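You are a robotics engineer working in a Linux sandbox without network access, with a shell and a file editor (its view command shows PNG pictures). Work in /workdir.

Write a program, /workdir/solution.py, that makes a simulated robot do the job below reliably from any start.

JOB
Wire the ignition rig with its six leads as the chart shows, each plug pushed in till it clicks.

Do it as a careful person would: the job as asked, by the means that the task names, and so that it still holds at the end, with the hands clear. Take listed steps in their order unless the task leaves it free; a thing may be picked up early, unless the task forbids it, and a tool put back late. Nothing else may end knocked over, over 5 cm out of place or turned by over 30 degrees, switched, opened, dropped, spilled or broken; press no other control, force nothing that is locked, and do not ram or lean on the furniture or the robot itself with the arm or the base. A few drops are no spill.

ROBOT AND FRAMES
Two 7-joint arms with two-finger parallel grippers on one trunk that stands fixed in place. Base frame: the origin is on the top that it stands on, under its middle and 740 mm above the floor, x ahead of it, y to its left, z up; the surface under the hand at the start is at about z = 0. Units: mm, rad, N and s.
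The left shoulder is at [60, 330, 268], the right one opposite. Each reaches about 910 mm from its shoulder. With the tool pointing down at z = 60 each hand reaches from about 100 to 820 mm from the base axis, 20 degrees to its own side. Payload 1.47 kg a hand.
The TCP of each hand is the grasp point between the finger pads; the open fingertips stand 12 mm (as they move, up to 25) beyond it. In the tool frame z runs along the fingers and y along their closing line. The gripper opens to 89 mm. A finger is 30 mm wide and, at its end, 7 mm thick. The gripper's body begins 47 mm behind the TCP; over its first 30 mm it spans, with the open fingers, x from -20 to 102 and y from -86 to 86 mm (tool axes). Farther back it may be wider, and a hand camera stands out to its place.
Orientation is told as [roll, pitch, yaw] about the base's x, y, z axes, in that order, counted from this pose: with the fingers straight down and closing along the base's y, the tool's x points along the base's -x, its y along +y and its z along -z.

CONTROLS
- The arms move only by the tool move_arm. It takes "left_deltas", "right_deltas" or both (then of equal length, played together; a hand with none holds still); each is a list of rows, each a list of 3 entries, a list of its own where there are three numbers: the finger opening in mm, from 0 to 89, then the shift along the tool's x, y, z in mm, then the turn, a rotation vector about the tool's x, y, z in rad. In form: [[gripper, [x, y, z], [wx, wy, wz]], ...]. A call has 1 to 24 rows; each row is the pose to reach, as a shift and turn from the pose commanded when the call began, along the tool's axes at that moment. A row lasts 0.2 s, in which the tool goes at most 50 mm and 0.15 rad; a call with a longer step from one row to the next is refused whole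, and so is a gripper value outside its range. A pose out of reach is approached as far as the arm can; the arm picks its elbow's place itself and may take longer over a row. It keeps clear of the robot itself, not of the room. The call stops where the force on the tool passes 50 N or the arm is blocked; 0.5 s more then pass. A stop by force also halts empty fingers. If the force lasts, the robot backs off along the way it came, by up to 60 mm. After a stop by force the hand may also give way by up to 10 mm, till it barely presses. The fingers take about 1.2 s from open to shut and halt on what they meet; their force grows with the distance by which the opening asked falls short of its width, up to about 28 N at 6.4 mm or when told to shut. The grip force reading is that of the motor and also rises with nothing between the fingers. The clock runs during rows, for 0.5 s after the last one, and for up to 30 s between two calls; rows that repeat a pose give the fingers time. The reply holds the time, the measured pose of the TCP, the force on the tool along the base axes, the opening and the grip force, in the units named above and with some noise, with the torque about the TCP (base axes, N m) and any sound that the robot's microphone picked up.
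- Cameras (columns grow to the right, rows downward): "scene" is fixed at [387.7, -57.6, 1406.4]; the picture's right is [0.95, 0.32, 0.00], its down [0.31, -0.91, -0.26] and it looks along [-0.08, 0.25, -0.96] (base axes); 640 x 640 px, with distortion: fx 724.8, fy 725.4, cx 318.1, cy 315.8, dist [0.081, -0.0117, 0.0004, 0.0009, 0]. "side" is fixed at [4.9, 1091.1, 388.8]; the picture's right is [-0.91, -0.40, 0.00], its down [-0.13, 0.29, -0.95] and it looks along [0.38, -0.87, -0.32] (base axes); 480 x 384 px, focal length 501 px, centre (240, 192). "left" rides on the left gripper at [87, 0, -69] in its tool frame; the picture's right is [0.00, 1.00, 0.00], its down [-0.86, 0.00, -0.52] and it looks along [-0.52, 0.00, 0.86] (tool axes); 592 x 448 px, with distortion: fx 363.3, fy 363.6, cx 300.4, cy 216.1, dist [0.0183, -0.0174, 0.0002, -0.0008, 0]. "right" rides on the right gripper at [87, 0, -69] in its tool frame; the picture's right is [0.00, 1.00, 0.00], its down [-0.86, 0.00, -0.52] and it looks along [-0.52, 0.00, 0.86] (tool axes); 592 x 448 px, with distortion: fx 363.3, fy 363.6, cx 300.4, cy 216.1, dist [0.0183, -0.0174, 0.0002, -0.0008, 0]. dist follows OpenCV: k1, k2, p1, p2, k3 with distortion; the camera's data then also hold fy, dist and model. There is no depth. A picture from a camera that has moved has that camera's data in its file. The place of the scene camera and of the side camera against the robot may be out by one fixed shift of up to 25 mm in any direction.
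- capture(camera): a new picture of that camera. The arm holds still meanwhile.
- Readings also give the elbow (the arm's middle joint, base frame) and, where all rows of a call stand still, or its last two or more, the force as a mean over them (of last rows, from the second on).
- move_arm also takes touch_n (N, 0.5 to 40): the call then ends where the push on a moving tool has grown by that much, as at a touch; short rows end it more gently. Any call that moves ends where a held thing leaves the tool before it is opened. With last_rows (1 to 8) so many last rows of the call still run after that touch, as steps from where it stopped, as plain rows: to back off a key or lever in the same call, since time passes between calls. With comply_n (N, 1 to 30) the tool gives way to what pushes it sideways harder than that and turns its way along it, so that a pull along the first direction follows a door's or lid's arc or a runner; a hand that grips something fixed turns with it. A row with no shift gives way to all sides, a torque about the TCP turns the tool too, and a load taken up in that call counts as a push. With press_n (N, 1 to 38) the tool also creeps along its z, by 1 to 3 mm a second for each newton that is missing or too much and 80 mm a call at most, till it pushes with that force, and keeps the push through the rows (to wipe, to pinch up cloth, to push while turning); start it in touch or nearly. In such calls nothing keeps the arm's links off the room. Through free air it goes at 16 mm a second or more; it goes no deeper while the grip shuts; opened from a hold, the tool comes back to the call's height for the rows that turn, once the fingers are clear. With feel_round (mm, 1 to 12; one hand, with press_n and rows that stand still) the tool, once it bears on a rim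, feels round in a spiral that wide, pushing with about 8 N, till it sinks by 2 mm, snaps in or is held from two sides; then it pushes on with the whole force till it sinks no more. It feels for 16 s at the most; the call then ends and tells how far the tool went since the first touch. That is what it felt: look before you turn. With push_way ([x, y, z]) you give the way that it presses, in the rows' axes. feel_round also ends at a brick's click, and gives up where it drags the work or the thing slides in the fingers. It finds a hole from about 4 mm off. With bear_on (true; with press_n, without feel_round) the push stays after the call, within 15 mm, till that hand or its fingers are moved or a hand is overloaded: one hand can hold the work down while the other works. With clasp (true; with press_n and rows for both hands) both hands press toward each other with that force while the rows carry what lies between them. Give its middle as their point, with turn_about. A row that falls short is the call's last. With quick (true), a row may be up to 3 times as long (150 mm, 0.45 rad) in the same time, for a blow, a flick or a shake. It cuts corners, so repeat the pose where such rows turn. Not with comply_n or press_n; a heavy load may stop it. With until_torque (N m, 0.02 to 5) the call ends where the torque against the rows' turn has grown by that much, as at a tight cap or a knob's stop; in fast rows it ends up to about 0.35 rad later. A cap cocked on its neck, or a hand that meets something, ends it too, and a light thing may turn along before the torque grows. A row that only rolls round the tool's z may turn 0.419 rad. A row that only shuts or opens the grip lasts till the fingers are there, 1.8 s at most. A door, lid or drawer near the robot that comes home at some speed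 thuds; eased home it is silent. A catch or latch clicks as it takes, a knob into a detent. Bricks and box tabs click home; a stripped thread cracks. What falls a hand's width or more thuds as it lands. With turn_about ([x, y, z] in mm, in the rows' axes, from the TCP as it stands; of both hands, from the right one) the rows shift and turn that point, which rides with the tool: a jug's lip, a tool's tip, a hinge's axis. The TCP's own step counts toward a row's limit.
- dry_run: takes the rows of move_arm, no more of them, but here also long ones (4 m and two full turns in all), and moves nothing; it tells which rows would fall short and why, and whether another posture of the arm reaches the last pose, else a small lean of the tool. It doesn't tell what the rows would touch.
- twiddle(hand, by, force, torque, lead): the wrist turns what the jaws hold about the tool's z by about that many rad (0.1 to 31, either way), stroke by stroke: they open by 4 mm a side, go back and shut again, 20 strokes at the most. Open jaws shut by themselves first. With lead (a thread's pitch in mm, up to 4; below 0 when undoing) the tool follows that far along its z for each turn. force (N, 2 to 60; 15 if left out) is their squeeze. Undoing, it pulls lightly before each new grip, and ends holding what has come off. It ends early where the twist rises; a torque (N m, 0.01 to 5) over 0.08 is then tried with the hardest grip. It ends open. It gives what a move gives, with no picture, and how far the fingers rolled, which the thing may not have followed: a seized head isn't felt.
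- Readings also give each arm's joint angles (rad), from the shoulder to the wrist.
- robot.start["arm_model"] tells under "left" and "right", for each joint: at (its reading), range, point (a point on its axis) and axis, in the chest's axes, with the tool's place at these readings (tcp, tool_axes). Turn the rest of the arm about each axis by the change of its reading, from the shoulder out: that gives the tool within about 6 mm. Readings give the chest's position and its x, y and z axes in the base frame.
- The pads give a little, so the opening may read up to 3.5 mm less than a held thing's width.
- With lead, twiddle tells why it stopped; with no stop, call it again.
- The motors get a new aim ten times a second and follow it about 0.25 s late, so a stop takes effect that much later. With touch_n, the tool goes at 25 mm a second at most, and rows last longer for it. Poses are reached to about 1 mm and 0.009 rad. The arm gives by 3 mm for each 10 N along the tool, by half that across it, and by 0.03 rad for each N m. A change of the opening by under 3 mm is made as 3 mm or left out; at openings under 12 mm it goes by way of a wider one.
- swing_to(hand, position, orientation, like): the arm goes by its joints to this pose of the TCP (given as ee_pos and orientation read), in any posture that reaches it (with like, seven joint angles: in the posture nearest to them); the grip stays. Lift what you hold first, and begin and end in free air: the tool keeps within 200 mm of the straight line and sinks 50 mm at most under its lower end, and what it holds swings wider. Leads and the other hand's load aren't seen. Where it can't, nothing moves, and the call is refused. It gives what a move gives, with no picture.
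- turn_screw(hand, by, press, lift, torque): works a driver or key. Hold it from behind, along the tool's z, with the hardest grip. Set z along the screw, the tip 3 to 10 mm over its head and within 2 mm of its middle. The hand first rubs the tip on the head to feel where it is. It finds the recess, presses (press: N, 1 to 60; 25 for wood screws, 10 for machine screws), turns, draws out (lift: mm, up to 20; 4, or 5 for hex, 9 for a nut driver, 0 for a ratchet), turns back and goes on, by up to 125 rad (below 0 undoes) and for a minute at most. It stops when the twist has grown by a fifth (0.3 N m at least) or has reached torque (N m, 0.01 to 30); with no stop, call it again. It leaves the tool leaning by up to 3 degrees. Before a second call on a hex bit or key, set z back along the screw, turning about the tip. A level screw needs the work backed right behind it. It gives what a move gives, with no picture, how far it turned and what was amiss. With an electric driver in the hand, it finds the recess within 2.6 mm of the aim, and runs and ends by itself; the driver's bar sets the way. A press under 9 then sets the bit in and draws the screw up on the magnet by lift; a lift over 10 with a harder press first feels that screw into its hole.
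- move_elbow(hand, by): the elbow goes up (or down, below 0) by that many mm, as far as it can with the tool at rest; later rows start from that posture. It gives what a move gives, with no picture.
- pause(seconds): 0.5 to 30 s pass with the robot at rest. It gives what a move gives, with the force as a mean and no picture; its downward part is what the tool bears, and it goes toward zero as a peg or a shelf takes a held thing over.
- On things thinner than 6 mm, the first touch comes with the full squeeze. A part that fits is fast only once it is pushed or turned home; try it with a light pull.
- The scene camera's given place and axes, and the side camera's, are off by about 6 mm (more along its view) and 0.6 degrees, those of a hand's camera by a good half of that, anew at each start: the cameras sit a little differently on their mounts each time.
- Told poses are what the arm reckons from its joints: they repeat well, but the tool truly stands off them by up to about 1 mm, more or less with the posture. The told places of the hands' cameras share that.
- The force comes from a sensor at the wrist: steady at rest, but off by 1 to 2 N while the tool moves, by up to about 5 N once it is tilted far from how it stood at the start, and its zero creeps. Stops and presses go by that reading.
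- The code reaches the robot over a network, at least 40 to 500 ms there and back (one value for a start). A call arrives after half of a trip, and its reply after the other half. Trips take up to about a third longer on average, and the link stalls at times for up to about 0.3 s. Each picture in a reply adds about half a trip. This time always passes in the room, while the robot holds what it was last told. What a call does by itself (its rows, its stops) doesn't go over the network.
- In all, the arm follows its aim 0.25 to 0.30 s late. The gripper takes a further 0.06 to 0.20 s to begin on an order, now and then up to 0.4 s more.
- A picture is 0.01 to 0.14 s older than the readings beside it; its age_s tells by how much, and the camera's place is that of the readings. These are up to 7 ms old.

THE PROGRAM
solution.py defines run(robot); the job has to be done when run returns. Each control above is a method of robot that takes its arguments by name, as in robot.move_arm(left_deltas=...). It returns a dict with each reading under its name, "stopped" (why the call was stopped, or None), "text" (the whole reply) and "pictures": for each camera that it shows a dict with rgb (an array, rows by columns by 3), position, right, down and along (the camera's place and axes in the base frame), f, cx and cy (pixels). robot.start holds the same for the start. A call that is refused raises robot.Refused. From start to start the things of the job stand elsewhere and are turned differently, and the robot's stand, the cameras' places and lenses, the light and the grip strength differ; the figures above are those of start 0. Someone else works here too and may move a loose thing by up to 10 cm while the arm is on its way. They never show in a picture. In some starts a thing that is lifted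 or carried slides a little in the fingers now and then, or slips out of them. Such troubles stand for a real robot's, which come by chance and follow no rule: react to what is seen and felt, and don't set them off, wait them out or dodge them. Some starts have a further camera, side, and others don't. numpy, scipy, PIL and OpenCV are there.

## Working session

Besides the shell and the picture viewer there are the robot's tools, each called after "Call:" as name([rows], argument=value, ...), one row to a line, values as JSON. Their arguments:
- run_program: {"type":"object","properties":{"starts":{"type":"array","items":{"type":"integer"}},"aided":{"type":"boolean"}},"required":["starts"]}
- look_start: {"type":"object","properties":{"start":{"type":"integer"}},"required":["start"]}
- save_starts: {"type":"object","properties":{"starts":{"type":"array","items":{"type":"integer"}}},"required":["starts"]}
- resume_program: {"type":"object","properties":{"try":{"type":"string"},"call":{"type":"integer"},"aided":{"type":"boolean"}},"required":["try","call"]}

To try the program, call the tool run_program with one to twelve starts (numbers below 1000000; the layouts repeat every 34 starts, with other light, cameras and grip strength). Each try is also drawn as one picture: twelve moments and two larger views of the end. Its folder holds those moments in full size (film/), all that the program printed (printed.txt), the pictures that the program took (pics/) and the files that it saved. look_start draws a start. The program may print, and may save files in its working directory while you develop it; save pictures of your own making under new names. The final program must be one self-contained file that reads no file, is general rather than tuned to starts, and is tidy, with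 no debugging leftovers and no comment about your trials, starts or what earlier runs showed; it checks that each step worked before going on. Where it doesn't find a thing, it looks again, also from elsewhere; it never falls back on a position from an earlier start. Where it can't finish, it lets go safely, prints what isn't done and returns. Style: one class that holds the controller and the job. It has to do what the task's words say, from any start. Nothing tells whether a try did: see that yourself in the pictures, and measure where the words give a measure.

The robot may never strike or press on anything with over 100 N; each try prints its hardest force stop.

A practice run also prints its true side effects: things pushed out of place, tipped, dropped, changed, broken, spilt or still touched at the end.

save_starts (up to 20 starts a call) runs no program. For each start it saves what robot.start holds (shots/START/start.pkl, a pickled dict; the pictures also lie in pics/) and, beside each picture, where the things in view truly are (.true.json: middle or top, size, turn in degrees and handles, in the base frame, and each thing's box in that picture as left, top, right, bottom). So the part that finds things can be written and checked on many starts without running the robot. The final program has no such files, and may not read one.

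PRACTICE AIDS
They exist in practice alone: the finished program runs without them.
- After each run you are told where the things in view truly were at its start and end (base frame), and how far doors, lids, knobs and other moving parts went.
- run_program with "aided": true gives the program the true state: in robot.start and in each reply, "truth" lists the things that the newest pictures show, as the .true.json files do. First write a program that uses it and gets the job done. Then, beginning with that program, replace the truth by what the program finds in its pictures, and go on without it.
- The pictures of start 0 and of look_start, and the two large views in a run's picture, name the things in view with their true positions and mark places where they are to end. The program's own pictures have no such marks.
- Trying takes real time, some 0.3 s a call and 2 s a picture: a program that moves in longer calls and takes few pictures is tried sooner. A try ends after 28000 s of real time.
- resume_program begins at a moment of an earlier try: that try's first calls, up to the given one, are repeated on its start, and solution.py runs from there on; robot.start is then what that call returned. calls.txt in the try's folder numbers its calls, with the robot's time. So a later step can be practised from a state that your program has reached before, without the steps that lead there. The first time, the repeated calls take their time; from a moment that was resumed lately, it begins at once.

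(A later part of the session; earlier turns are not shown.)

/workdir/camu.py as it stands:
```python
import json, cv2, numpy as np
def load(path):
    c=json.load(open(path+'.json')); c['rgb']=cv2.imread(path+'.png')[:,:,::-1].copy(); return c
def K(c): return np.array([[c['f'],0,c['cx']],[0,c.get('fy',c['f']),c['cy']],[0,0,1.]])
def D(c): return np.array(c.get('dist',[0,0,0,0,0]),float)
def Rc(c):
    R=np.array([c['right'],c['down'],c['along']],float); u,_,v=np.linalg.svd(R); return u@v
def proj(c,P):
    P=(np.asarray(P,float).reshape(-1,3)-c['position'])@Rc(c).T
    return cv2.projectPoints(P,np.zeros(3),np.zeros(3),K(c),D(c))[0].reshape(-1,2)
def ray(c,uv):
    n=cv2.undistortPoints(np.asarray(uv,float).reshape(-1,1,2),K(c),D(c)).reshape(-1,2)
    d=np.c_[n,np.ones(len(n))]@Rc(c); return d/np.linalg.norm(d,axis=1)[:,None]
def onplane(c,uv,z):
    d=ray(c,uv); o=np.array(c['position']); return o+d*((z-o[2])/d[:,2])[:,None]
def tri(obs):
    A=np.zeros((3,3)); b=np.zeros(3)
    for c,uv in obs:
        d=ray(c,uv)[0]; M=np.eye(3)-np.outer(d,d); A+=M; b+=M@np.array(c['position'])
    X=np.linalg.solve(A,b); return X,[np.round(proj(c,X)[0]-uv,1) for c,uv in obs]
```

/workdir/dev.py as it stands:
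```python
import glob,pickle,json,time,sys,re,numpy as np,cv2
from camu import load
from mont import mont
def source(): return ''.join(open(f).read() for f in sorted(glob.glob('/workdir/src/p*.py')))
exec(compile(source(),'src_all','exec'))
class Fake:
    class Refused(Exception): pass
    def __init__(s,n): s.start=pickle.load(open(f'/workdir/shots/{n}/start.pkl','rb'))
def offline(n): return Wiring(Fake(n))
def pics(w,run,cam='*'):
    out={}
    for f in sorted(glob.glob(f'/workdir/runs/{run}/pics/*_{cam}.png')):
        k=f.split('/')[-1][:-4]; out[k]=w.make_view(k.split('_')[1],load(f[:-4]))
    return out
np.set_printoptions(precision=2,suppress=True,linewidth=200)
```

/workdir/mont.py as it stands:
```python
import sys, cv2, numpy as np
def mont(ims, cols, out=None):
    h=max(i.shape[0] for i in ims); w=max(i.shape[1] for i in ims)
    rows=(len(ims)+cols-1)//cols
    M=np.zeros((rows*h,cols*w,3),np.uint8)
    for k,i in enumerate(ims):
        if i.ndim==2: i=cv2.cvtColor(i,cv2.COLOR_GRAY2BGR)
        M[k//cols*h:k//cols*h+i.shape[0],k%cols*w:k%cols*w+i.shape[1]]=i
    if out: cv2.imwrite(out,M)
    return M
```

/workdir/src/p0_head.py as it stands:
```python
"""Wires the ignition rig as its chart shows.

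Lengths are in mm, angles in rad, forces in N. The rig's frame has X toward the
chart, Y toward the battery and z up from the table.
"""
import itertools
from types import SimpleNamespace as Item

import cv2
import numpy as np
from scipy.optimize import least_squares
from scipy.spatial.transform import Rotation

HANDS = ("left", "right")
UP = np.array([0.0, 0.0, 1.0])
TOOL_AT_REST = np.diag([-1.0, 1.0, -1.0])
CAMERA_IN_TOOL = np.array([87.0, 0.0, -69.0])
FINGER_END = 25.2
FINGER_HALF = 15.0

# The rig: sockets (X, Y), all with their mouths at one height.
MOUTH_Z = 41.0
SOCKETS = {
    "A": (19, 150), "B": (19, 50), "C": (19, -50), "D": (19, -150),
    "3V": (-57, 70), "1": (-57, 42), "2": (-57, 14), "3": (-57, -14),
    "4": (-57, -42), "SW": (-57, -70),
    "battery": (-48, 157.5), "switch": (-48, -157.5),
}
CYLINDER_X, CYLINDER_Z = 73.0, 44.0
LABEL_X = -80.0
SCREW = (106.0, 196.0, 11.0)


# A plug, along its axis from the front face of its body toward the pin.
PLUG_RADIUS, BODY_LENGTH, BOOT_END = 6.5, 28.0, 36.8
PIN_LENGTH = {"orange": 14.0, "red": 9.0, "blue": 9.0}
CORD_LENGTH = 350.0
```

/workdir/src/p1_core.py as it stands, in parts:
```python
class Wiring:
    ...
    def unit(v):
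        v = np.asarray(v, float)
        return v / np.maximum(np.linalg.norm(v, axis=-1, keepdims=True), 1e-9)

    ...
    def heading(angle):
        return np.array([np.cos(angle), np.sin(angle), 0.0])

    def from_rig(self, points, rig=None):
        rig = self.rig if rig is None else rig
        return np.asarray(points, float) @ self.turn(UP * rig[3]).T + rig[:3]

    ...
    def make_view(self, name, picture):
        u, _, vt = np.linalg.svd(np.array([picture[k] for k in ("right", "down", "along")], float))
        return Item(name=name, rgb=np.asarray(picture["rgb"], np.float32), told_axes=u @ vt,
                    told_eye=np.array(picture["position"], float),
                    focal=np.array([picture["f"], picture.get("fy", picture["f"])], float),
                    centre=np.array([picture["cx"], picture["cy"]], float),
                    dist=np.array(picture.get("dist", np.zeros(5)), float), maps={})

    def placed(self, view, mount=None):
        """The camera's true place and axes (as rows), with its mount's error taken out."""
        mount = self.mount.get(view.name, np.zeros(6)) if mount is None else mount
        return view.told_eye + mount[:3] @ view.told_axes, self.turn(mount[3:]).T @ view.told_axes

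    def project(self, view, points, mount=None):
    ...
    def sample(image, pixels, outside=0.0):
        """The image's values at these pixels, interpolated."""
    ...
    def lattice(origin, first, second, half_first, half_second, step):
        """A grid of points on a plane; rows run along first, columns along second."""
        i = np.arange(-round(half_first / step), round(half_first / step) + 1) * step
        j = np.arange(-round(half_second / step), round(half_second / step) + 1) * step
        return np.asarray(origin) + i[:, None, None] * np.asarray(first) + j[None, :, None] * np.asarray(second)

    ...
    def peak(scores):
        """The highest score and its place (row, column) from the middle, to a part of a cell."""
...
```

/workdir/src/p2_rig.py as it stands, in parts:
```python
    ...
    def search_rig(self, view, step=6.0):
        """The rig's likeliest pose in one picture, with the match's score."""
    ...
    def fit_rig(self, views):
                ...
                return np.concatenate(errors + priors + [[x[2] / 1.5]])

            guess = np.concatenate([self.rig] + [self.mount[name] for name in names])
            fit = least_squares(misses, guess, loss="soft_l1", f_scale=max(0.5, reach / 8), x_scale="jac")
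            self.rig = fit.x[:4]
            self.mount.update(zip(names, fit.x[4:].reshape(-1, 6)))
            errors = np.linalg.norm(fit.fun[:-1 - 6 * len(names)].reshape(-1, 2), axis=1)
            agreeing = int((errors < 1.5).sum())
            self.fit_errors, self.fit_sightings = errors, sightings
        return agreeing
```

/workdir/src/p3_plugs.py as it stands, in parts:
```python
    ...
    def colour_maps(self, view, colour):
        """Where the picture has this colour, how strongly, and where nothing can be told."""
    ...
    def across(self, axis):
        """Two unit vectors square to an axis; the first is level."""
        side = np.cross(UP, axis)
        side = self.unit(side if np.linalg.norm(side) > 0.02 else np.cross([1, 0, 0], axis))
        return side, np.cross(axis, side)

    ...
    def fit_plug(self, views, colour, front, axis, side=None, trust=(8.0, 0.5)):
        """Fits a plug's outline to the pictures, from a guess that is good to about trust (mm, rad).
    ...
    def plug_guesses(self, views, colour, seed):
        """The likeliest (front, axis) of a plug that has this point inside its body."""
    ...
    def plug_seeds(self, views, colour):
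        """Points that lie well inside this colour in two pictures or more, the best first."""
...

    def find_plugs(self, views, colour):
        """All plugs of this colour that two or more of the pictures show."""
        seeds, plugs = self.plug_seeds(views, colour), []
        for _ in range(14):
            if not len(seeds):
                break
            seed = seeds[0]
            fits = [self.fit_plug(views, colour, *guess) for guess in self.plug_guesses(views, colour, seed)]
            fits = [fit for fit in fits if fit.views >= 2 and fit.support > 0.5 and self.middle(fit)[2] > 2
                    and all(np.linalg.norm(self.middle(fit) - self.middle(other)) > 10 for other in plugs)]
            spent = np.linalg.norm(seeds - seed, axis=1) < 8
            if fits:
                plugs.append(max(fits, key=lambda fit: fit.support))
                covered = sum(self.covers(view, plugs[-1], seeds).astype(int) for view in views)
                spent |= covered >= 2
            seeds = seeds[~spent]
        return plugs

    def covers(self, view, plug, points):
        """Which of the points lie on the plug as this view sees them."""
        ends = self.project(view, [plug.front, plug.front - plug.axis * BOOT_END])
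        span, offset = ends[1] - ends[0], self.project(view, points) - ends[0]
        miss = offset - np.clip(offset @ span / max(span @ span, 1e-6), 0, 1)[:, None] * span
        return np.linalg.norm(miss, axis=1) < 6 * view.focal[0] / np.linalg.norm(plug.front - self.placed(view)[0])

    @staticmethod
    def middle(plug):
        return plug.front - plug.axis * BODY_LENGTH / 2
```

View /workdir/v/a.png

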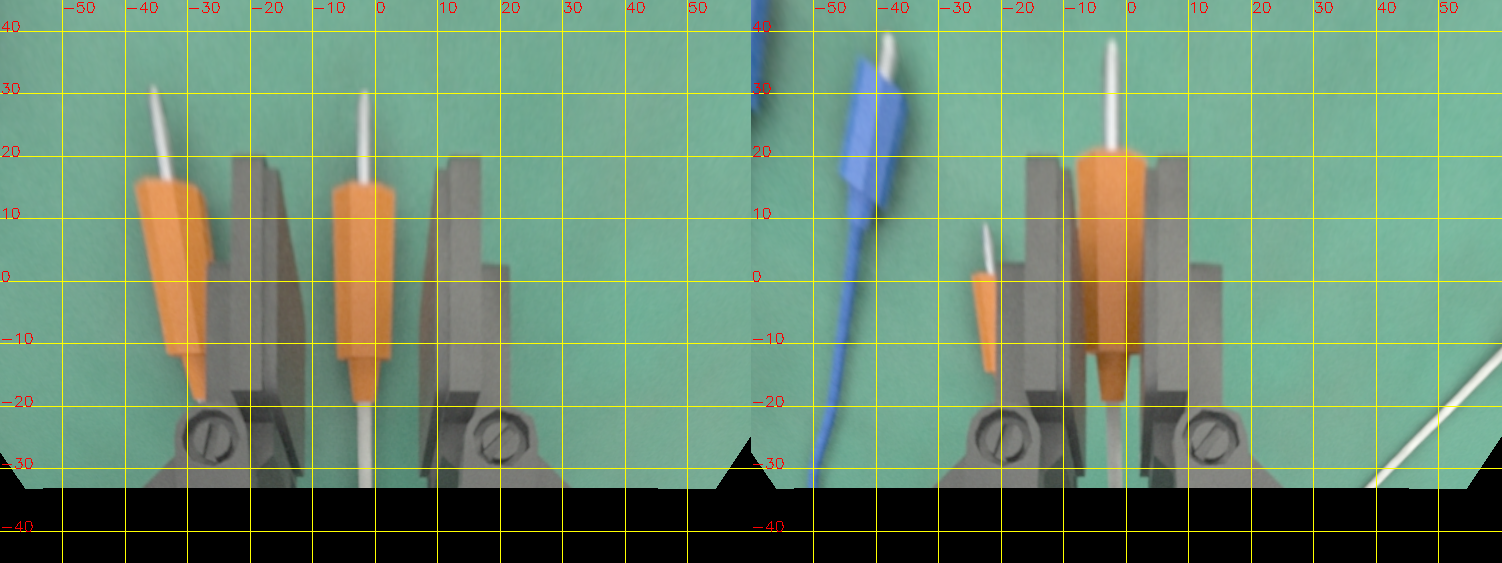

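```bash
cd /workdir; python - <<'E'
s=open('src/p2_rig.py').read()
s=s.replace("            self.fit_errors, self.fit_sightings = errors, sightings\n","")
open('src/p2_rig.py','w').write(s.rstrip('\n')+'\n\n')
s=open('src/p0_head.py').read()
s=s.replace("SCREW = (106.0, 196.0, 11.0)\n\n",'''SCREW = (106.0, 196.0, 11.0)

# The chart: places on its sheet, to the right of its middle and up from its foot.
CHART_SIZE = (420.0, 300.0)
CHART_STRIP = {"1": -51.0, "2": -17.0, "3": 17.0, "4": 51.0}
CHART_POSTS = {"A": -141.0, "B": -47.0, "C": 47.0, "D": 141.0}
''')
open('src/p0_head.py','w').write(s)
E
cat > src/p2b_chart.py <<'E'
    # ----------------------------------------------------------- the chart

    def chart_frame(self, chart):
        """The middle of the sheet's foot and its right, up and front, from (X, Y, yaw, lean)."""
        x, y, yaw, lean = chart
        back = self.heading(self.rig[3] + yaw)
        right, up = np.cross(back, UP), np.cos(lean) * UP + np.sin(lean) * back
        return self.from_rig([x, y, 8.0]), np.array([right, up, np.cross(right, up)])

    def on_chart(self, chart, places):
        foot, frame = self.chart_frame(chart)
        return foot + np.asarray(places, float) @ frame[:2]

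    @staticmethod
    def chart_picture(a, b):
        """The brightness of the chart's printed parts, without its wires."""
        image = np.full(a.shape, 200, np.float32)
        image[(abs(abs(a) - 163) < 32) & (abs(b - 71.5) < 29.5)] = 170
        image[(abs(a) < 105.5) & (abs(b - 71.5) < 29.5)] = 45
        for place in np.arange(-85, 86, 34):
            image[np.hypot(a - place, b - 86.5) < 4.7] = 220
            image[(abs(a - place) < 6) & (abs(b - 59) < 11)] = 150
        for place in CHART_POSTS.values():
            image[np.hypot(a - place, b - 236.5) < 25.5] = 140
            image[(abs(a - place) < 8) & (abs(b - 236.5) < 16)] = 70
        return image

    def chart_sample(self, view, chart, places):
        """The picture's brightness at these places on the sheet; nan where it doesn't show them."""
        pixels = self.project(view, self.on_chart(chart, places))
        grey = self.sample(view.rgb[..., 1], pixels, np.nan)
        return np.where(self.sample(self.colour_maps(view, "orange").known, pixels) > 0.5, grey, np.nan)

    def find_chart(self, views):
        """The chart's pose (X, Y, yaw, lean) in the rig's frame, and how well it matches."""
        places = self.lattice([0, 150], [0, 1], [1, 0], 120, 201, 1.5)
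        printed = cv2.GaussianBlur(self.chart_picture(places[..., 0], places[..., 1]), (0, 0), 1)
        wide = self.lattice([0, 150], [0, 1], [1, 0], 150, 330, 3)
        best = (0.0, None)
        for x, yaw in itertools.product(range(120, 221, 20), np.radians(np.arange(-20, 21, 5))):
            chart = np.array([x, 0, yaw, np.pi / 6])
            grey = np.float32(self.chart_sample(views[0], chart, wide))
            if np.isnan(grey).mean() < 0.7:
                grey[np.isnan(grey)] = np.nanmean(grey)
                score, cell = self.peak(cv2.matchTemplate(grey, printed[::2, ::2], cv2.TM_CCOEFF_NORMED))
                if score > best[0]:
                    best = (score, chart + 3 * cell[1] * np.array([np.sin(yaw), -np.cos(yaw), 0, 0]))
        if best[1] is None:
            return 0.0, None

        def misses(chart, blur):
            errors = []
            for view in views:
                grey = np.float32(self.chart_sample(view, chart, places))
                seen = ~np.isnan(grey)
                error = np.zeros(grey.shape, np.float32)
                if seen.mean() > 0.2:
                    error[seen] = grey[seen] * printed[seen].mean() / grey[seen].mean() - printed[seen]
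                errors.append(cv2.GaussianBlur(error, (0, 0), blur)[::2, ::2].ravel())
            return np.concatenate(errors)

        chart = best[1]
        for blur in (8, 3, 1):
            for _ in range(5):
                steps = np.diag([1, 1, 0.005, 0.005]) * blur / 2
                slopes = np.stack([misses(chart + step, blur) - misses(chart - step, blur) for step in steps], 1) / 2
                chart = chart - np.linalg.lstsq(slopes, misses(chart, blur), rcond=None)[0] @ steps
        grey = self.chart_sample(views[0], chart, places)
        seen = ~np.isnan(grey)
        return (np.corrcoef(grey[seen], printed[seen])[0, 1] if seen.mean() > 0.5 else 0.0), chart

    def read_chart(self, views, chart):
        """Which post each numbered socket is joined to, or None if the lines aren't plain."""
        def drawn(view, number, post):
            ends = np.array([[CHART_STRIP[number], 113], [CHART_POSTS[post], 173]])
            normal = self.unit((ends[1] - ends[0])[::-1] * [1, -1])
            places = np.linspace(*ends, 40)[:, None] + np.arange(-8, 8.1, 0.5)[:, None] * normal
            grey = self.chart_sample(view, chart, places)
            grey = grey[~np.isnan(grey).any(1)]
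            if len(grey) < 25:
                return 0.0
            profile = np.median(grey / np.median(grey, axis=1, keepdims=True), axis=0)
            return (profile[6:-6] - np.maximum(profile[:-12], profile[12:])).max()

        lines = {(number, post): max(drawn(view, number, post) for view in views)
                 for number in CHART_STRIP for post in CHART_POSTS}
        wires = sorted(lines, key=lines.get, reverse=True)
        plain = lines[wires[3]] > 0.05 and lines[wires[4]] < 0.5 * lines[wires[3]]
        plan = dict(wires[:4])
        self.lines = lines
        return plan if plain and len(set(plan.values())) == 4 else None

E
mv src/p2_rig.py src/p2a_rig.py
cat > t_ch.py <<'E'
from dev import *
for s in (31,5,16,10):
    w=offline(s); P=pics(w,f'006_start{s}'); V=[v for k,v in P.items() if v.name in HANDS and not k.startswith('000')]
    w.rig,w.mount=pickle.load(open(f'v/fit{s}.pkl','rb'))
    for VV in ([V[8]],[V[8],V[0],V[4]],[V[0]],[P['000_scene']]):
        t=time.time(); sc,c=w.find_chart(VV)
        if c is None: print(s,'none'); continue
        print(s,round(sc,2),c[:2],np.degrees(c[2:]),w.read_chart(VV,c),np.sort(list(w.lines.values()))[::-1][:6],round(time.time()-t,1))
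E
python t_ch.py
```

```text
31 0.83 [153.56  52.72] [ 0.78 32.64] {'1': 'B', '2': 'A', '3': 'D', '4': 'C'} [0.57 0.55 0.55 0.53 0.01 0.  ] 0.7
31 0.83 [153.56  52.72] [ 0.78 32.64] {'1': 'B', '2': 'A', '3': 'D', '4': 'C'} [0.57 0.55 0.55 0.53 0.01 0.  ] 1.7
31 none
31 0.75 [153.87  69.37] [ 0.93 32.56] {'4': 'C', '3': 'D', '1': 'B', '2': 'A'} [0.45 0.43 0.42 0.38 0.   0.  ] 0.7
5 0.0 [178.29 -17.57] [ 1.03 27.65] None [0.63 0.62 0.01 0.   0.   0.  ] 0.7
5 0.0 [178.29 -17.57] [ 1.03 27.65] None [0.63 0.62 0.01 0.   0.   0.  ] 1.6
5 none
5 0.67 [195.34 -20.54] [ 0.19 31.09] None [0.42 0.41 0.02 0.   0.   0.  ] 0.7
16 0.0 [164.89  38.5 ] [ 1.1  29.49] None [0.55 0.53 0.01 0.   0.   0.  ] 0.8
16 0.0 [164.89  38.5 ] [ 1.1  29.49] None [0.55 0.53 0.01 0.   0.   0.  ] 1.8
16 none
16 0.51 [191.95  58.46] [-1.5 30.8] None [0.44 0.32 0.01 0.01 0.   0.  ] 0.7
10 0.85 [163.95  70.38] [-0.94 31.68] None [0.54 0.49 0.48 0.   0.   0.  ] 0.7
10 0.85 [163.95  70.38] [-0.94 31.68] None [0.54 0.49 0.48 0.   0.   0.  ] 1.7
10 none
10 0.76 [177.19  72.6 ] [-0.03 33.1 ] {'2': 'A', '4': 'C', '1': 'B', '3': 'D'} [0.47 0.45 0.43 0.33 0.   0.  ] 0.6
```

```bash
cd /workdir; sed -i '/self.lines = lines/d' src/p2b_chart.py; cat > t_ch2.py <<'E'
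from dev import *
out={}
for s in range(34):
    w=offline(s); res=[]
    for c in ('scene','side'):
        if c not in w.robot.start['pictures']: continue
        v=w.make_view(c,w.robot.start['pictures'][c]); sc,w.rig=w.search_rig(v)
        if sc<.45: continue
        fam=min([(330,250,0,0),(410,155,0,-np.pi/4),(410,-155,0,np.pi/4)],key=lambda f:np.linalg.norm(w.rig[:2]-f[:2]))
        w.rig[3]=fam[3]
        k,ch=w.find_chart([v])
        if ch is not None: res.append((round(k,2),c,ch[:2].round(),np.degrees(ch[2:]).round(),w.read_chart([v],ch) is not None,round(fam[3],1)))
    print(s,max(res,key=lambda r:r[0]) if res else None)
E
python t_ch2.py 2>&1 | sed 's/np.float64//g; s/array//g'
```

```text
0 ((0.86), 'scene', ([178.,  82.]), ([-5., 31.]), True, 0)
1 ((0.82), 'side', ([207., -57.]), ([ 2., 30.]), True, 0)
2 ((0.83), 'scene', ([165.,  11.]), ([-1., 31.]), True, 0)
3 ((0.84), 'scene', ([186.,  79.]), ([-0., 30.]), True, -0.8)
4 ((0.82), 'side', ([ 220., -139.]), ([ 3., 30.]), False, -0.8)
5 ((0.67), 'scene', ([182., -16.]), ([ 0., 31.]), False, -0.8)
6 ((0.87), 'scene', ([176.,  18.]), ([-3., 30.]), True, 0.8)
7 ((0.84), 'side', ([207., -87.]), ([-1., 31.]), True, -0.8)
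8 ((0.85), 'scene', ([ 179., -102.]), ([ 3., 30.]), False, 0)
9 ((0.84), 'scene', ([182., 128.]), ([-5., 30.]), True, -0.8)
10 ((0.84), 'side', ([196.,  34.]), ([-1., 30.]), True, -0.8)
11 ((0.55), 'scene', ([183.,  37.]), ([ 1., 28.]), False, 0.8)
12 ((0.87), 'scene', ([183., -55.]), ([-1., 30.]), False, 0)
13 ((0.81), 'side', ([216., -19.]), ([-1., 30.]), True, -0.8)
14 ((0.81), 'side', ([236.,  -2.]), ([-0., 30.]), True, -0.8)
15 ((0.64), 'scene', ([210., -60.]), ([ 3., 25.]), True, 0.8)
16 ((0.5), 'scene', ([174.,  39.]), ([-3., 31.]), False, 0.8)
17 ((0.85), 'scene', ([199.,  86.]), ([ 0., 30.]), True, 0)
18 ((0.63), 'scene', ([181.,  -3.]), ([ 1., 31.]), False, 0)
19 ((0.84), 'side', ([217.,  50.]), ([-7., 29.]), True, -0.8)
20 ((0.87), 'scene', ([186., -50.]), ([ 2., 30.]), True, 0.8)
21 ((0.84), 'scene', ([182.,  48.]), ([-2., 31.]), True, 0)
22 ((0.87), 'scene', ([187.,  21.]), ([-1., 31.]), True, 0.8)
23 None
24 ((0.76), 'side', ([ 246., -117.]), ([ 2., 30.]), True, -0.8)
25 ((0.86), 'scene', ([165.,  18.]), ([-2., 30.]), True, 0.8)
26 ((0.76), 'side', ([254.,  10.]), ([-2., 29.]), True, -0.8)
27 ((0.75), 'side', ([231.,  85.]), ([ 4., 29.]), True, 0.8)
28 ((0.8), 'scene', ([148.,  15.]), ([-4., 31.]), True, 0)
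29 ((0.85), 'side', ([212.,  19.]), ([-2., 29.]), True, -0.8)
30 ((0.86), 'side', ([208., -47.]), ([-4., 30.]), True, -0.8)
31 ((0.75), 'scene', ([164.,  57.]), ([ 1., 33.]), True, 0)
32 ((0.85), 'scene', ([195.,  50.]), ([ 3., 31.]), True, 0)
33 ((0.85), 'side', ([204.,  10.]), ([ 6., 30.]), True, 0.8)
```

```bash
cd /workdir; cat > src/p4_cords.py <<'E'
    # ----------------------------------------------------------- the cords

    def cord_map(self, view, colour):
        """A picture in which the cord of a lead with plugs of this colour is bright."""
        if (colour, "cord") not in view.maps:
            rgb = cv2.GaussianBlur(view.rgb, (0, 0), 0.8)
            r, g, b = np.moveaxis(rgb, -1, 0)
            level = cv2.GaussianBlur(rgb.mean(2), (0, 0), 12) + 25
            bright = {"orange": rgb.min(2), "red": r - np.maximum(g, b), "blue": 1.3 * (b - np.maximum(r, g))}[colour]
            view.maps[colour, "cord"] = bright, level
        return view.maps[colour, "cord"]

    def cord_evidence(self, views, colour, points, ways):
        """How clearly the pictures show a cord that runs these ways through these points, up to 1."""
        total, count = np.zeros(len(points)), np.zeros(len(points))
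        for view in views:
            bright, level = self.cord_map(view, colour)
            pixels = self.project(view, points)
            width = 2.8 * view.focal[0] / np.linalg.norm(points - self.placed(view)[0], axis=1) + 1.2
            side = self.unit((self.project(view, points + ways) - pixels)[:, ::-1] * [1, -1]) * width[:, None]
            middle = self.sample(bright, pixels)
            ridge = middle - np.maximum(self.sample(bright, pixels + side), self.sample(bright, pixels - side))
            known = self.sample(self.colour_maps(view, "orange").known, pixels) > 0.5
            total += known * (middle > 0) * np.tanh(np.maximum(ridge, 0) / (0.4 * self.sample(level, pixels, 1.0)))
            count += known
        return total / np.maximum(count, 2)

    def trace_cord(self, views, plug, others, step=6.0, beam=250):
        """Follows a plug's cord through the pictures.

        Returns, for each of the other plugs that it may lead to, an item with that plug,
        the cord's points and a score of up to 1; the likeliest comes first."""
        bends = np.array([(0, 0)] + [(bend * np.cos(angle), bend * np.sin(angle))
                                     for bend, count in ((0.13, 6), (0.28, 8), (0.52, 10))
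                                     for angle in np.arange(count) * 2 * np.pi / count])
        strain = 1.6 * (bends ** 2).sum(1)
        jitter = np.array(list(itertools.product((-1.2, 0, 1.2), repeat=2))) @ self.across(plug.axis)
        paths = (plug.front - BOOT_END * plug.axis + jitter)[:, None]
        ways, scores = np.tile(-plug.axis, (len(paths), 1)), np.zeros(len(paths))
        found = {}
        for length in np.arange(step, CORD_LENGTH + 30, step):
            side = self.unit(np.cross(ways, [0.01, 0.02, 1]))
            turned = self.unit(ways[:, None] + bends @ np.stack([side, np.cross(ways, side)], 1)).reshape(-1, 3)
            parents = np.repeat(np.arange(len(paths)), len(bends))
            points = paths[parents, -1] + step * turned
            totals = scores[parents] - np.tile(strain, len(paths)) - 0.4 * np.maximum(1 - points[:, 2], 0)
            totals += self.cord_evidence(views, plug.colour, points, turned)
            order = np.argsort(-totals)[:8 * beam]
            cells = np.round(np.c_[points[order] / 2, turned[order] * 3]).astype(int)
            order = order[np.sort(np.unique(cells, axis=0, return_index=True)[1])[:beam]]
            paths = np.concatenate([paths[parents[order]], points[order, None]], 1)
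            ways, scores = turned[order], totals[order]
            for index, other in enumerate(others if length > CORD_LENGTH - 70 else ()):
                gaps = np.linalg.norm(paths[:, -1] - other.front + BOOT_END * other.axis, axis=1)
                ends = (scores - 0.3 * gaps - 4 * (1 - ways @ other.axis)) * step / length - (gaps > 12)
                best = np.argmax(ends)
                if ends[best] > (found[index].score if index in found else 0.0):
                    found[index] = Item(plug=other, points=paths[best], score=float(ends[best]))
        return sorted(found.values(), key=lambda cord: -cord.score)

E
cat > t_cord.py <<'E'
from dev import *
ims=[]
for s in (5,16,31,10):
    w=offline(s); P=pics(w,f'006_start{s}'); V=[v for k,v in P.items() if v.name in HANDS and not k.startswith('000')]
    w.rig,w.mount=pickle.load(open(f'v/fit{s}.pkl','rb'))
    for VV in (V[5:8],V[9:12]):
      im=VV[1].rgb[...,::-1].astype(np.uint8).copy()
      for c in ('orange','red','blue'):
        F=w.find_plugs(VV,c)
        for i,p in enumerate(F):
            t=time.time(); C=w.trace_cord(VV,p,[o for o in F if o is not p])
            print(s,c,i,w.middle(p).round(),round(p.support,2),[([j for j,o in enumerate(F) if o is x.plug][0],round(x.score,2),len(x.points)*6-6,int(x.points[:,2].max())) for x in C],round(time.time()-t,1))
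            if C: cv2.polylines(im,[np.int32(w.project(VV[1],C[0].points)*8)],False,(255,0,255),1,cv2.LINE_AA,3)
            cv2.putText(im,str(i),tuple(np.int32(w.project(VV[1],p.front))),0,.5,(0,255,255))
      ims.append(im)
mont(ims,3,'v/a.png')
E
python t_cord.py
```

```text
5 red 0 [429. 389.   5.] 0.92 [(1, 0.95, 342, 5)] 0.5
5 red 1 [400. 420.   6.] 0.9 [(0, 0.94, 342, 6)] 0.4
5 red 2 [410. 439.  61.] 0.65 [] 0.4
5 orange 0 [187. -74.   8.] 0.93 [] 0.4
5 orange 1 [ 272. -100.    8.] 0.93 [(2, 0.82, 342, 7)] 0.4
5 orange 2 [ 296. -134.    7.] 0.93 [(0, 0.9, 360, 8)] 0.4
5 orange 3 [224. -97.   8.] 0.93 [(2, 0.83, 312, 6)] 0.4
5 orange 4 [239. -67.  67.] 0.52 [(2, 0.72, 378, 65)] 0.4
5 orange 5 [301. -95.  63.] 0.68 [] 0.4
5 blue 0 [186. 138.   7.] 0.9 [(1, 0.87, 336, 8)] 0.5
5 blue 1 [152. 160.   9.] 0.87 [(0, 0.87, 342, 8)] 0.4
16 blue 0 [ 531. -446.    6.] 0.84 [] 0.5
16 blue 1 [ 506. -479.    6.] 0.9 [] 0.4
16 blue 2 [ 509. -488.   15.] 0.52 [] 0.4
16 orange 0 [280. 106.   8.] 0.9 [(1, 0.87, 336, 8)] 0.5
16 orange 1 [303. 141.   8.] 0.91 [(0, 0.86, 336, 7)] 0.4
16 orange 2 [236.  37.   9.] 0.91 [(3, 0.88, 336, 9)] 0.4
16 orange 3 [259.  69.   9.] 0.92 [(2, 0.88, 330, 8)] 0.4
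16 orange 4 [292.  69.  66.] 0.54 [(1, 0.66, 378, 61)] 0.4
16 orange 5 [269.  43.  62.] 0.7 [(2, 0.75, 360, 63)] 0.4
16 orange 6 [307. 100.  63.] 0.69 [] 0.4
16 red 0 [145.  13.   8.] 0.85 [(1, 0.87, 342, 8)] 0.4
16 red 1 [160.  47.   9.] 0.87 [(0, 0.86, 342, 8)] 0.4
16 red 2 [185.  25.  56.] 0.59 [(1, 0.75, 378, 63)] 0.4
31 orange 0 [405. 513.   8.] 0.91 [(1, 0.93, 336, 9)] 0.5
31 orange 1 [447. 519.   8.] 0.91 [(0, 0.93, 336, 8)] 0.4
31 orange 2 [371. 524.   8.] 0.96 [(3, 0.93, 336, 8)] 0.4
31 orange 3 [329. 523.   8.] 0.93 [(2, 0.93, 336, 9)] 0.4
31 red 0 [189. 511.   7.] 0.92 [(1, 0.92, 342, 7)] 0.4
31 red 1 [231. 511.   7.] 0.91 [(0, 0.93, 342, 7)] 0.4
31 orange 0 [331. -34.   9.] 0.93 [(1, 0.89, 342, 8), (2, 0.8, 378, 42)] 0.4
31 orange 1 [294. -16.   9.] 0.94 [(0, 0.9, 342, 9)] 0.4
31 orange 2 [318. -24.  60.] 0.51 [(0, 0.82, 378, 45)] 0.4
31 blue 0 [200. -24.   8.] 0.92 [(1, 0.86, 336, 9)] 0.5
31 blue 1 [159. -33.   8.] 0.89 [(0, 0.87, 342, 10)] 0.4
10 orange 0 [ 315. -178.    6.] 0.9 [(1, 0.93, 336, 6)] 0.4
10 orange 1 [ 294. -142.    6.] 0.92 [(0, 0.92, 342, 6)] 0.4
10 orange 2 [167.  28.   6.] 0.9 [(3, 0.87, 330, 7), (4, 0.76, 378, 48)] 0.4
10 orange 3 [193.  -5.   6.] 0.92 [(2, 0.87, 330, 7)] 0.4
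10 orange 4 [212.   9.  59.] 0.59 [] 0.4
10 orange 5 [ 320. -130.   62.] 0.58 [(0, 0.8, 366, 64)] 0.4
10 blue 0 [143.  85.   8.] 0.83 [(1, 0.69, 330, 6), (2, 0.56, 372, 38)] 0.4
10 blue 1 [137. 127.   7.] 0.83 [] 0.4
10 blue 2 [145. 125.  15.] 0.54 [] 0.4
```

View /workdir/v/a.png

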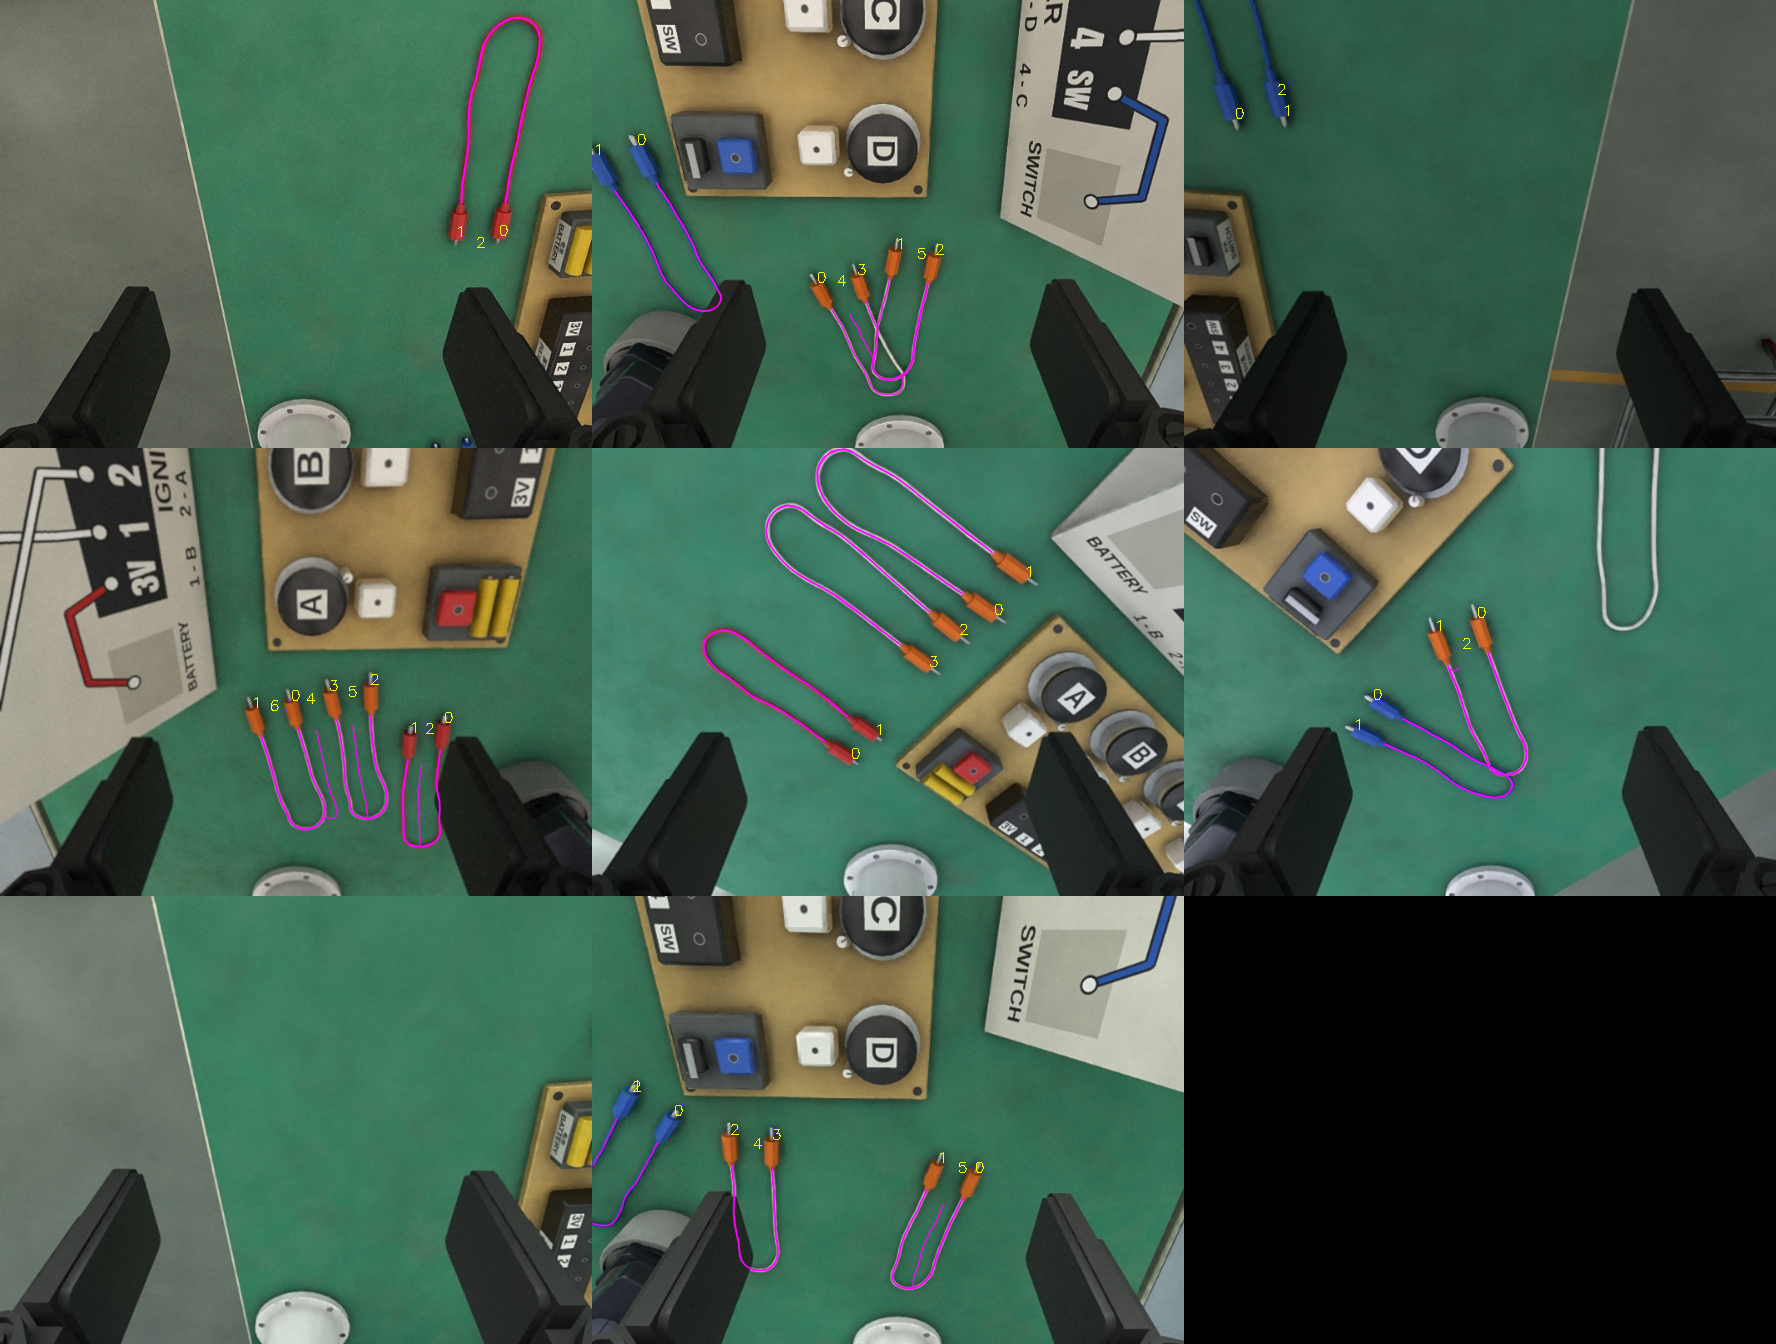

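```bash
cd /workdir; python - <<'E'
s=open('src/p4_cords.py').read()
a=s.index("        bends = np.array(")
s=s[:a]+'''        bends = np.array([(0, 0)] + [(bend * np.cos(angle), bend * np.sin(angle))
                                     for bend, count in ((0.1, 6), (0.22, 8), (0.4, 8))
                                     for angle in np.arange(count) * 2 * np.pi / count])
        jitter = np.array(list(itertools.product((-1.2, 0, 1.2), repeat=2))) @ self.across(plug.axis)
        paths = (plug.front - BOOT_END * plug.axis + jitter)[:, None]
        ways, curls, scores = np.tile(-plug.axis, (9, 1)), np.zeros((9, 3)), np.zeros(9)
        found = {}
        for length in np.arange(step, CORD_LENGTH + 25, step):
            side = self.unit(np.cross(ways, [0.01, 0.02, 1]))
            changes = bends @ np.stack([side, np.cross(ways, side)], 1)
            turned = self.unit((ways + 0.6 * curls)[:, None] + changes).reshape(-1, 3)
            parents = np.repeat(np.arange(len(paths)), len(bends))
            points = paths[parents, -1] + step * turned
            totals = (scores[parents] + self.cord_evidence(views, plug.colour, points, turned)
                      - 6 * (changes ** 2).sum(2).ravel() - 0.4 * np.maximum(1 - points[:, 2], 0))
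            order = np.argsort(-totals)[:10 * beam]
            cells = np.round(np.c_[points[order] / 2.5, turned[order] * 3]).astype(int)
            order = order[np.sort(np.unique(cells, axis=0, return_index=True)[1])[:beam]]
            paths = np.concatenate([paths[parents[order]], points[order, None]], 1)
            ways, curls, scores = turned[order], turned[order] - ways[parents[order]], totals[order]
            for index, other in enumerate(others if length > CORD_LENGTH - 40 else ()):
                gaps = np.linalg.norm(paths[:, -1] - other.front + BOOT_END * other.axis, axis=1)
                strain = 0.3 * gaps + 4 * (1 - ways @ other.axis) + 0.3 * max(abs(length - CORD_LENGTH) - 6, 0)
                ends = (scores - strain) * step / length - (gaps > 12)
                best = np.argmax(ends)
                if ends[best] > (found[index].score if index in found else 0.0):
                    found[index] = Item(plug=other, points=paths[best], score=float(ends[best]))
        return sorted(found.values(), key=lambda cord: -cord.score)

'''
open('src/p4_cords.py','w').write(s)
s=open('src/p0_head.py').read().replace("CORD_LENGTH = 350.0","CORD_LENGTH = 338.0"); open('src/p0_head.py','w').write(s)
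s=open('src/p3_plugs.py').read()
a=s.index("    def find_plugs("); b=s.index("    def covers(")
s=s[:a]+'''    def find_plugs(self, views, colour):
        """All plugs of this colour that two or more of the pictures show."""
        seeds, fits = self.plug_seeds(views, colour), []
        for _ in range(16):
            if not len(seeds):
                break
            tries = [self.fit_plug(views, colour, *guess) for guess in self.plug_guesses(views, colour, seeds[0])]
            tries = [fit for fit in tries if fit.views >= 2 and fit.support > 0.5 and self.middle(fit)[2] > 2]
            spent = np.linalg.norm(seeds - seeds[0], axis=1) < 8
            if tries:
                fits.append(max(tries, key=lambda fit: fit.support))
                if fits[-1].support > 0.75:
                    spent |= sum(self.covers(view, fits[-1], seeds).astype(int) for view in views) >= 2
            seeds = seeds[~spent]
        plugs = []
        for fit in sorted(fits, key=lambda fit: -fit.support):
            body = fit.front - np.linspace(4, 24, 6)[:, None] * fit.axis
            own = 0
            for view in views:
                shown = self.sample(self.colour_maps(view, colour).mask, self.project(view, body)) > 0.5
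                for plug in plugs:
                    shown &= ~self.covers(view, plug, body)
                own += shown.mean() > 0.6
            if own >= 2:
                plugs.append(fit)
        return plugs

'''+s[b:]
s=s.replace("return np.linalg.norm(miss, axis=1) < 6 * view","return np.linalg.norm(miss, axis=1) < 7 * view")
open('src/p3_plugs.py','w').write(s)
E
python t_cord.py
```

```text
5 red 0 [429. 389.   5.] 0.92 [(1, 0.92, 342, 6)] 0.5
5 red 1 [400. 420.   6.] 0.9 [(0, 0.91, 342, 8)] 0.4
5 orange 0 [ 296. -134.    7.] 0.93 [(2, 0.82, 348, 10)] 0.5
5 orange 1 [ 272. -100.    8.] 0.93 [(0, 0.79, 342, 8), (2, 0.7, 360, 11)] 0.4
5 orange 2 [187. -74.   8.] 0.93 [(3, 0.83, 336, 8), (1, 0.7, 360, 8)] 0.4
5 orange 3 [224. -97.   8.] 0.93 [(2, 0.82, 336, 8)] 0.4
5 blue 0 [186. 138.   7.] 0.9 [] 0.4
16 blue 0 [ 506. -479.    6.] 0.9 [] 0.5
16 blue 1 [ 533. -457.   15.] 0.61 [] 0.4
16 orange 0 [259.  69.   9.] 0.92 [(1, 0.84, 342, 8)] 0.5
16 orange 1 [236.  37.   9.] 0.91 [(0, 0.85, 342, 8)] 0.4
16 orange 2 [303. 141.   8.] 0.91 [(3, 0.85, 342, 8)] 0.4
16 orange 3 [280. 106.   8.] 0.9 [(2, 0.85, 342, 9)] 0.4
16 red 0 [160.  47.   9.] 0.87 [(1, 0.84, 342, 8)] 0.5
16 red 1 [145.  13.   8.] 0.85 [(0, 0.85, 342, 8)] 0.4
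31 orange 0 [371. 524.   8.] 0.96 [(1, 0.91, 336, 8)] 0.5
31 orange 1 [329. 523.   8.] 0.93 [(0, 0.9, 336, 9)] 0.4
31 orange 2 [447. 519.   8.] 0.91 [(3, 0.9, 336, 8)] 0.4
31 orange 3 [405. 513.   8.] 0.91 [(2, 0.9, 336, 8)] 0.4
31 red 0 [189. 511.   7.] 0.92 [(1, 0.9, 342, 7)] 0.5
31 red 1 [231. 511.   7.] 0.91 [(0, 0.89, 342, 6)] 0.4
31 orange 0 [294. -16.   9.] 0.94 [(1, 0.86, 342, 8)] 0.5
31 orange 1 [331. -34.   9.] 0.93 [(0, 0.87, 342, 9)] 0.4
31 blue 0 [200. -24.   8.] 0.92 [(1, 0.84, 336, 8)] 0.5
31 blue 1 [159. -33.   8.] 0.89 [(0, 0.85, 336, 10)] 0.4
10 orange 0 [ 294. -142.    6.] 0.92 [(3, 0.9, 342, 6)] 0.4
10 orange 1 [193.  -5.   6.] 0.92 [(2, 0.85, 336, 6)] 0.4
10 orange 2 [167.  28.   6.] 0.9 [(1, 0.85, 336, 6)] 0.4
10 orange 3 [ 315. -178.    6.] 0.9 [(0, 0.9, 336, 6)] 0.4
10 blue 0 [138. 127.   7.] 0.83 [] 0.4
10 blue 1 [143.  85.   8.] 0.83 [(0, 0.65, 336, 7)] 0.4
```

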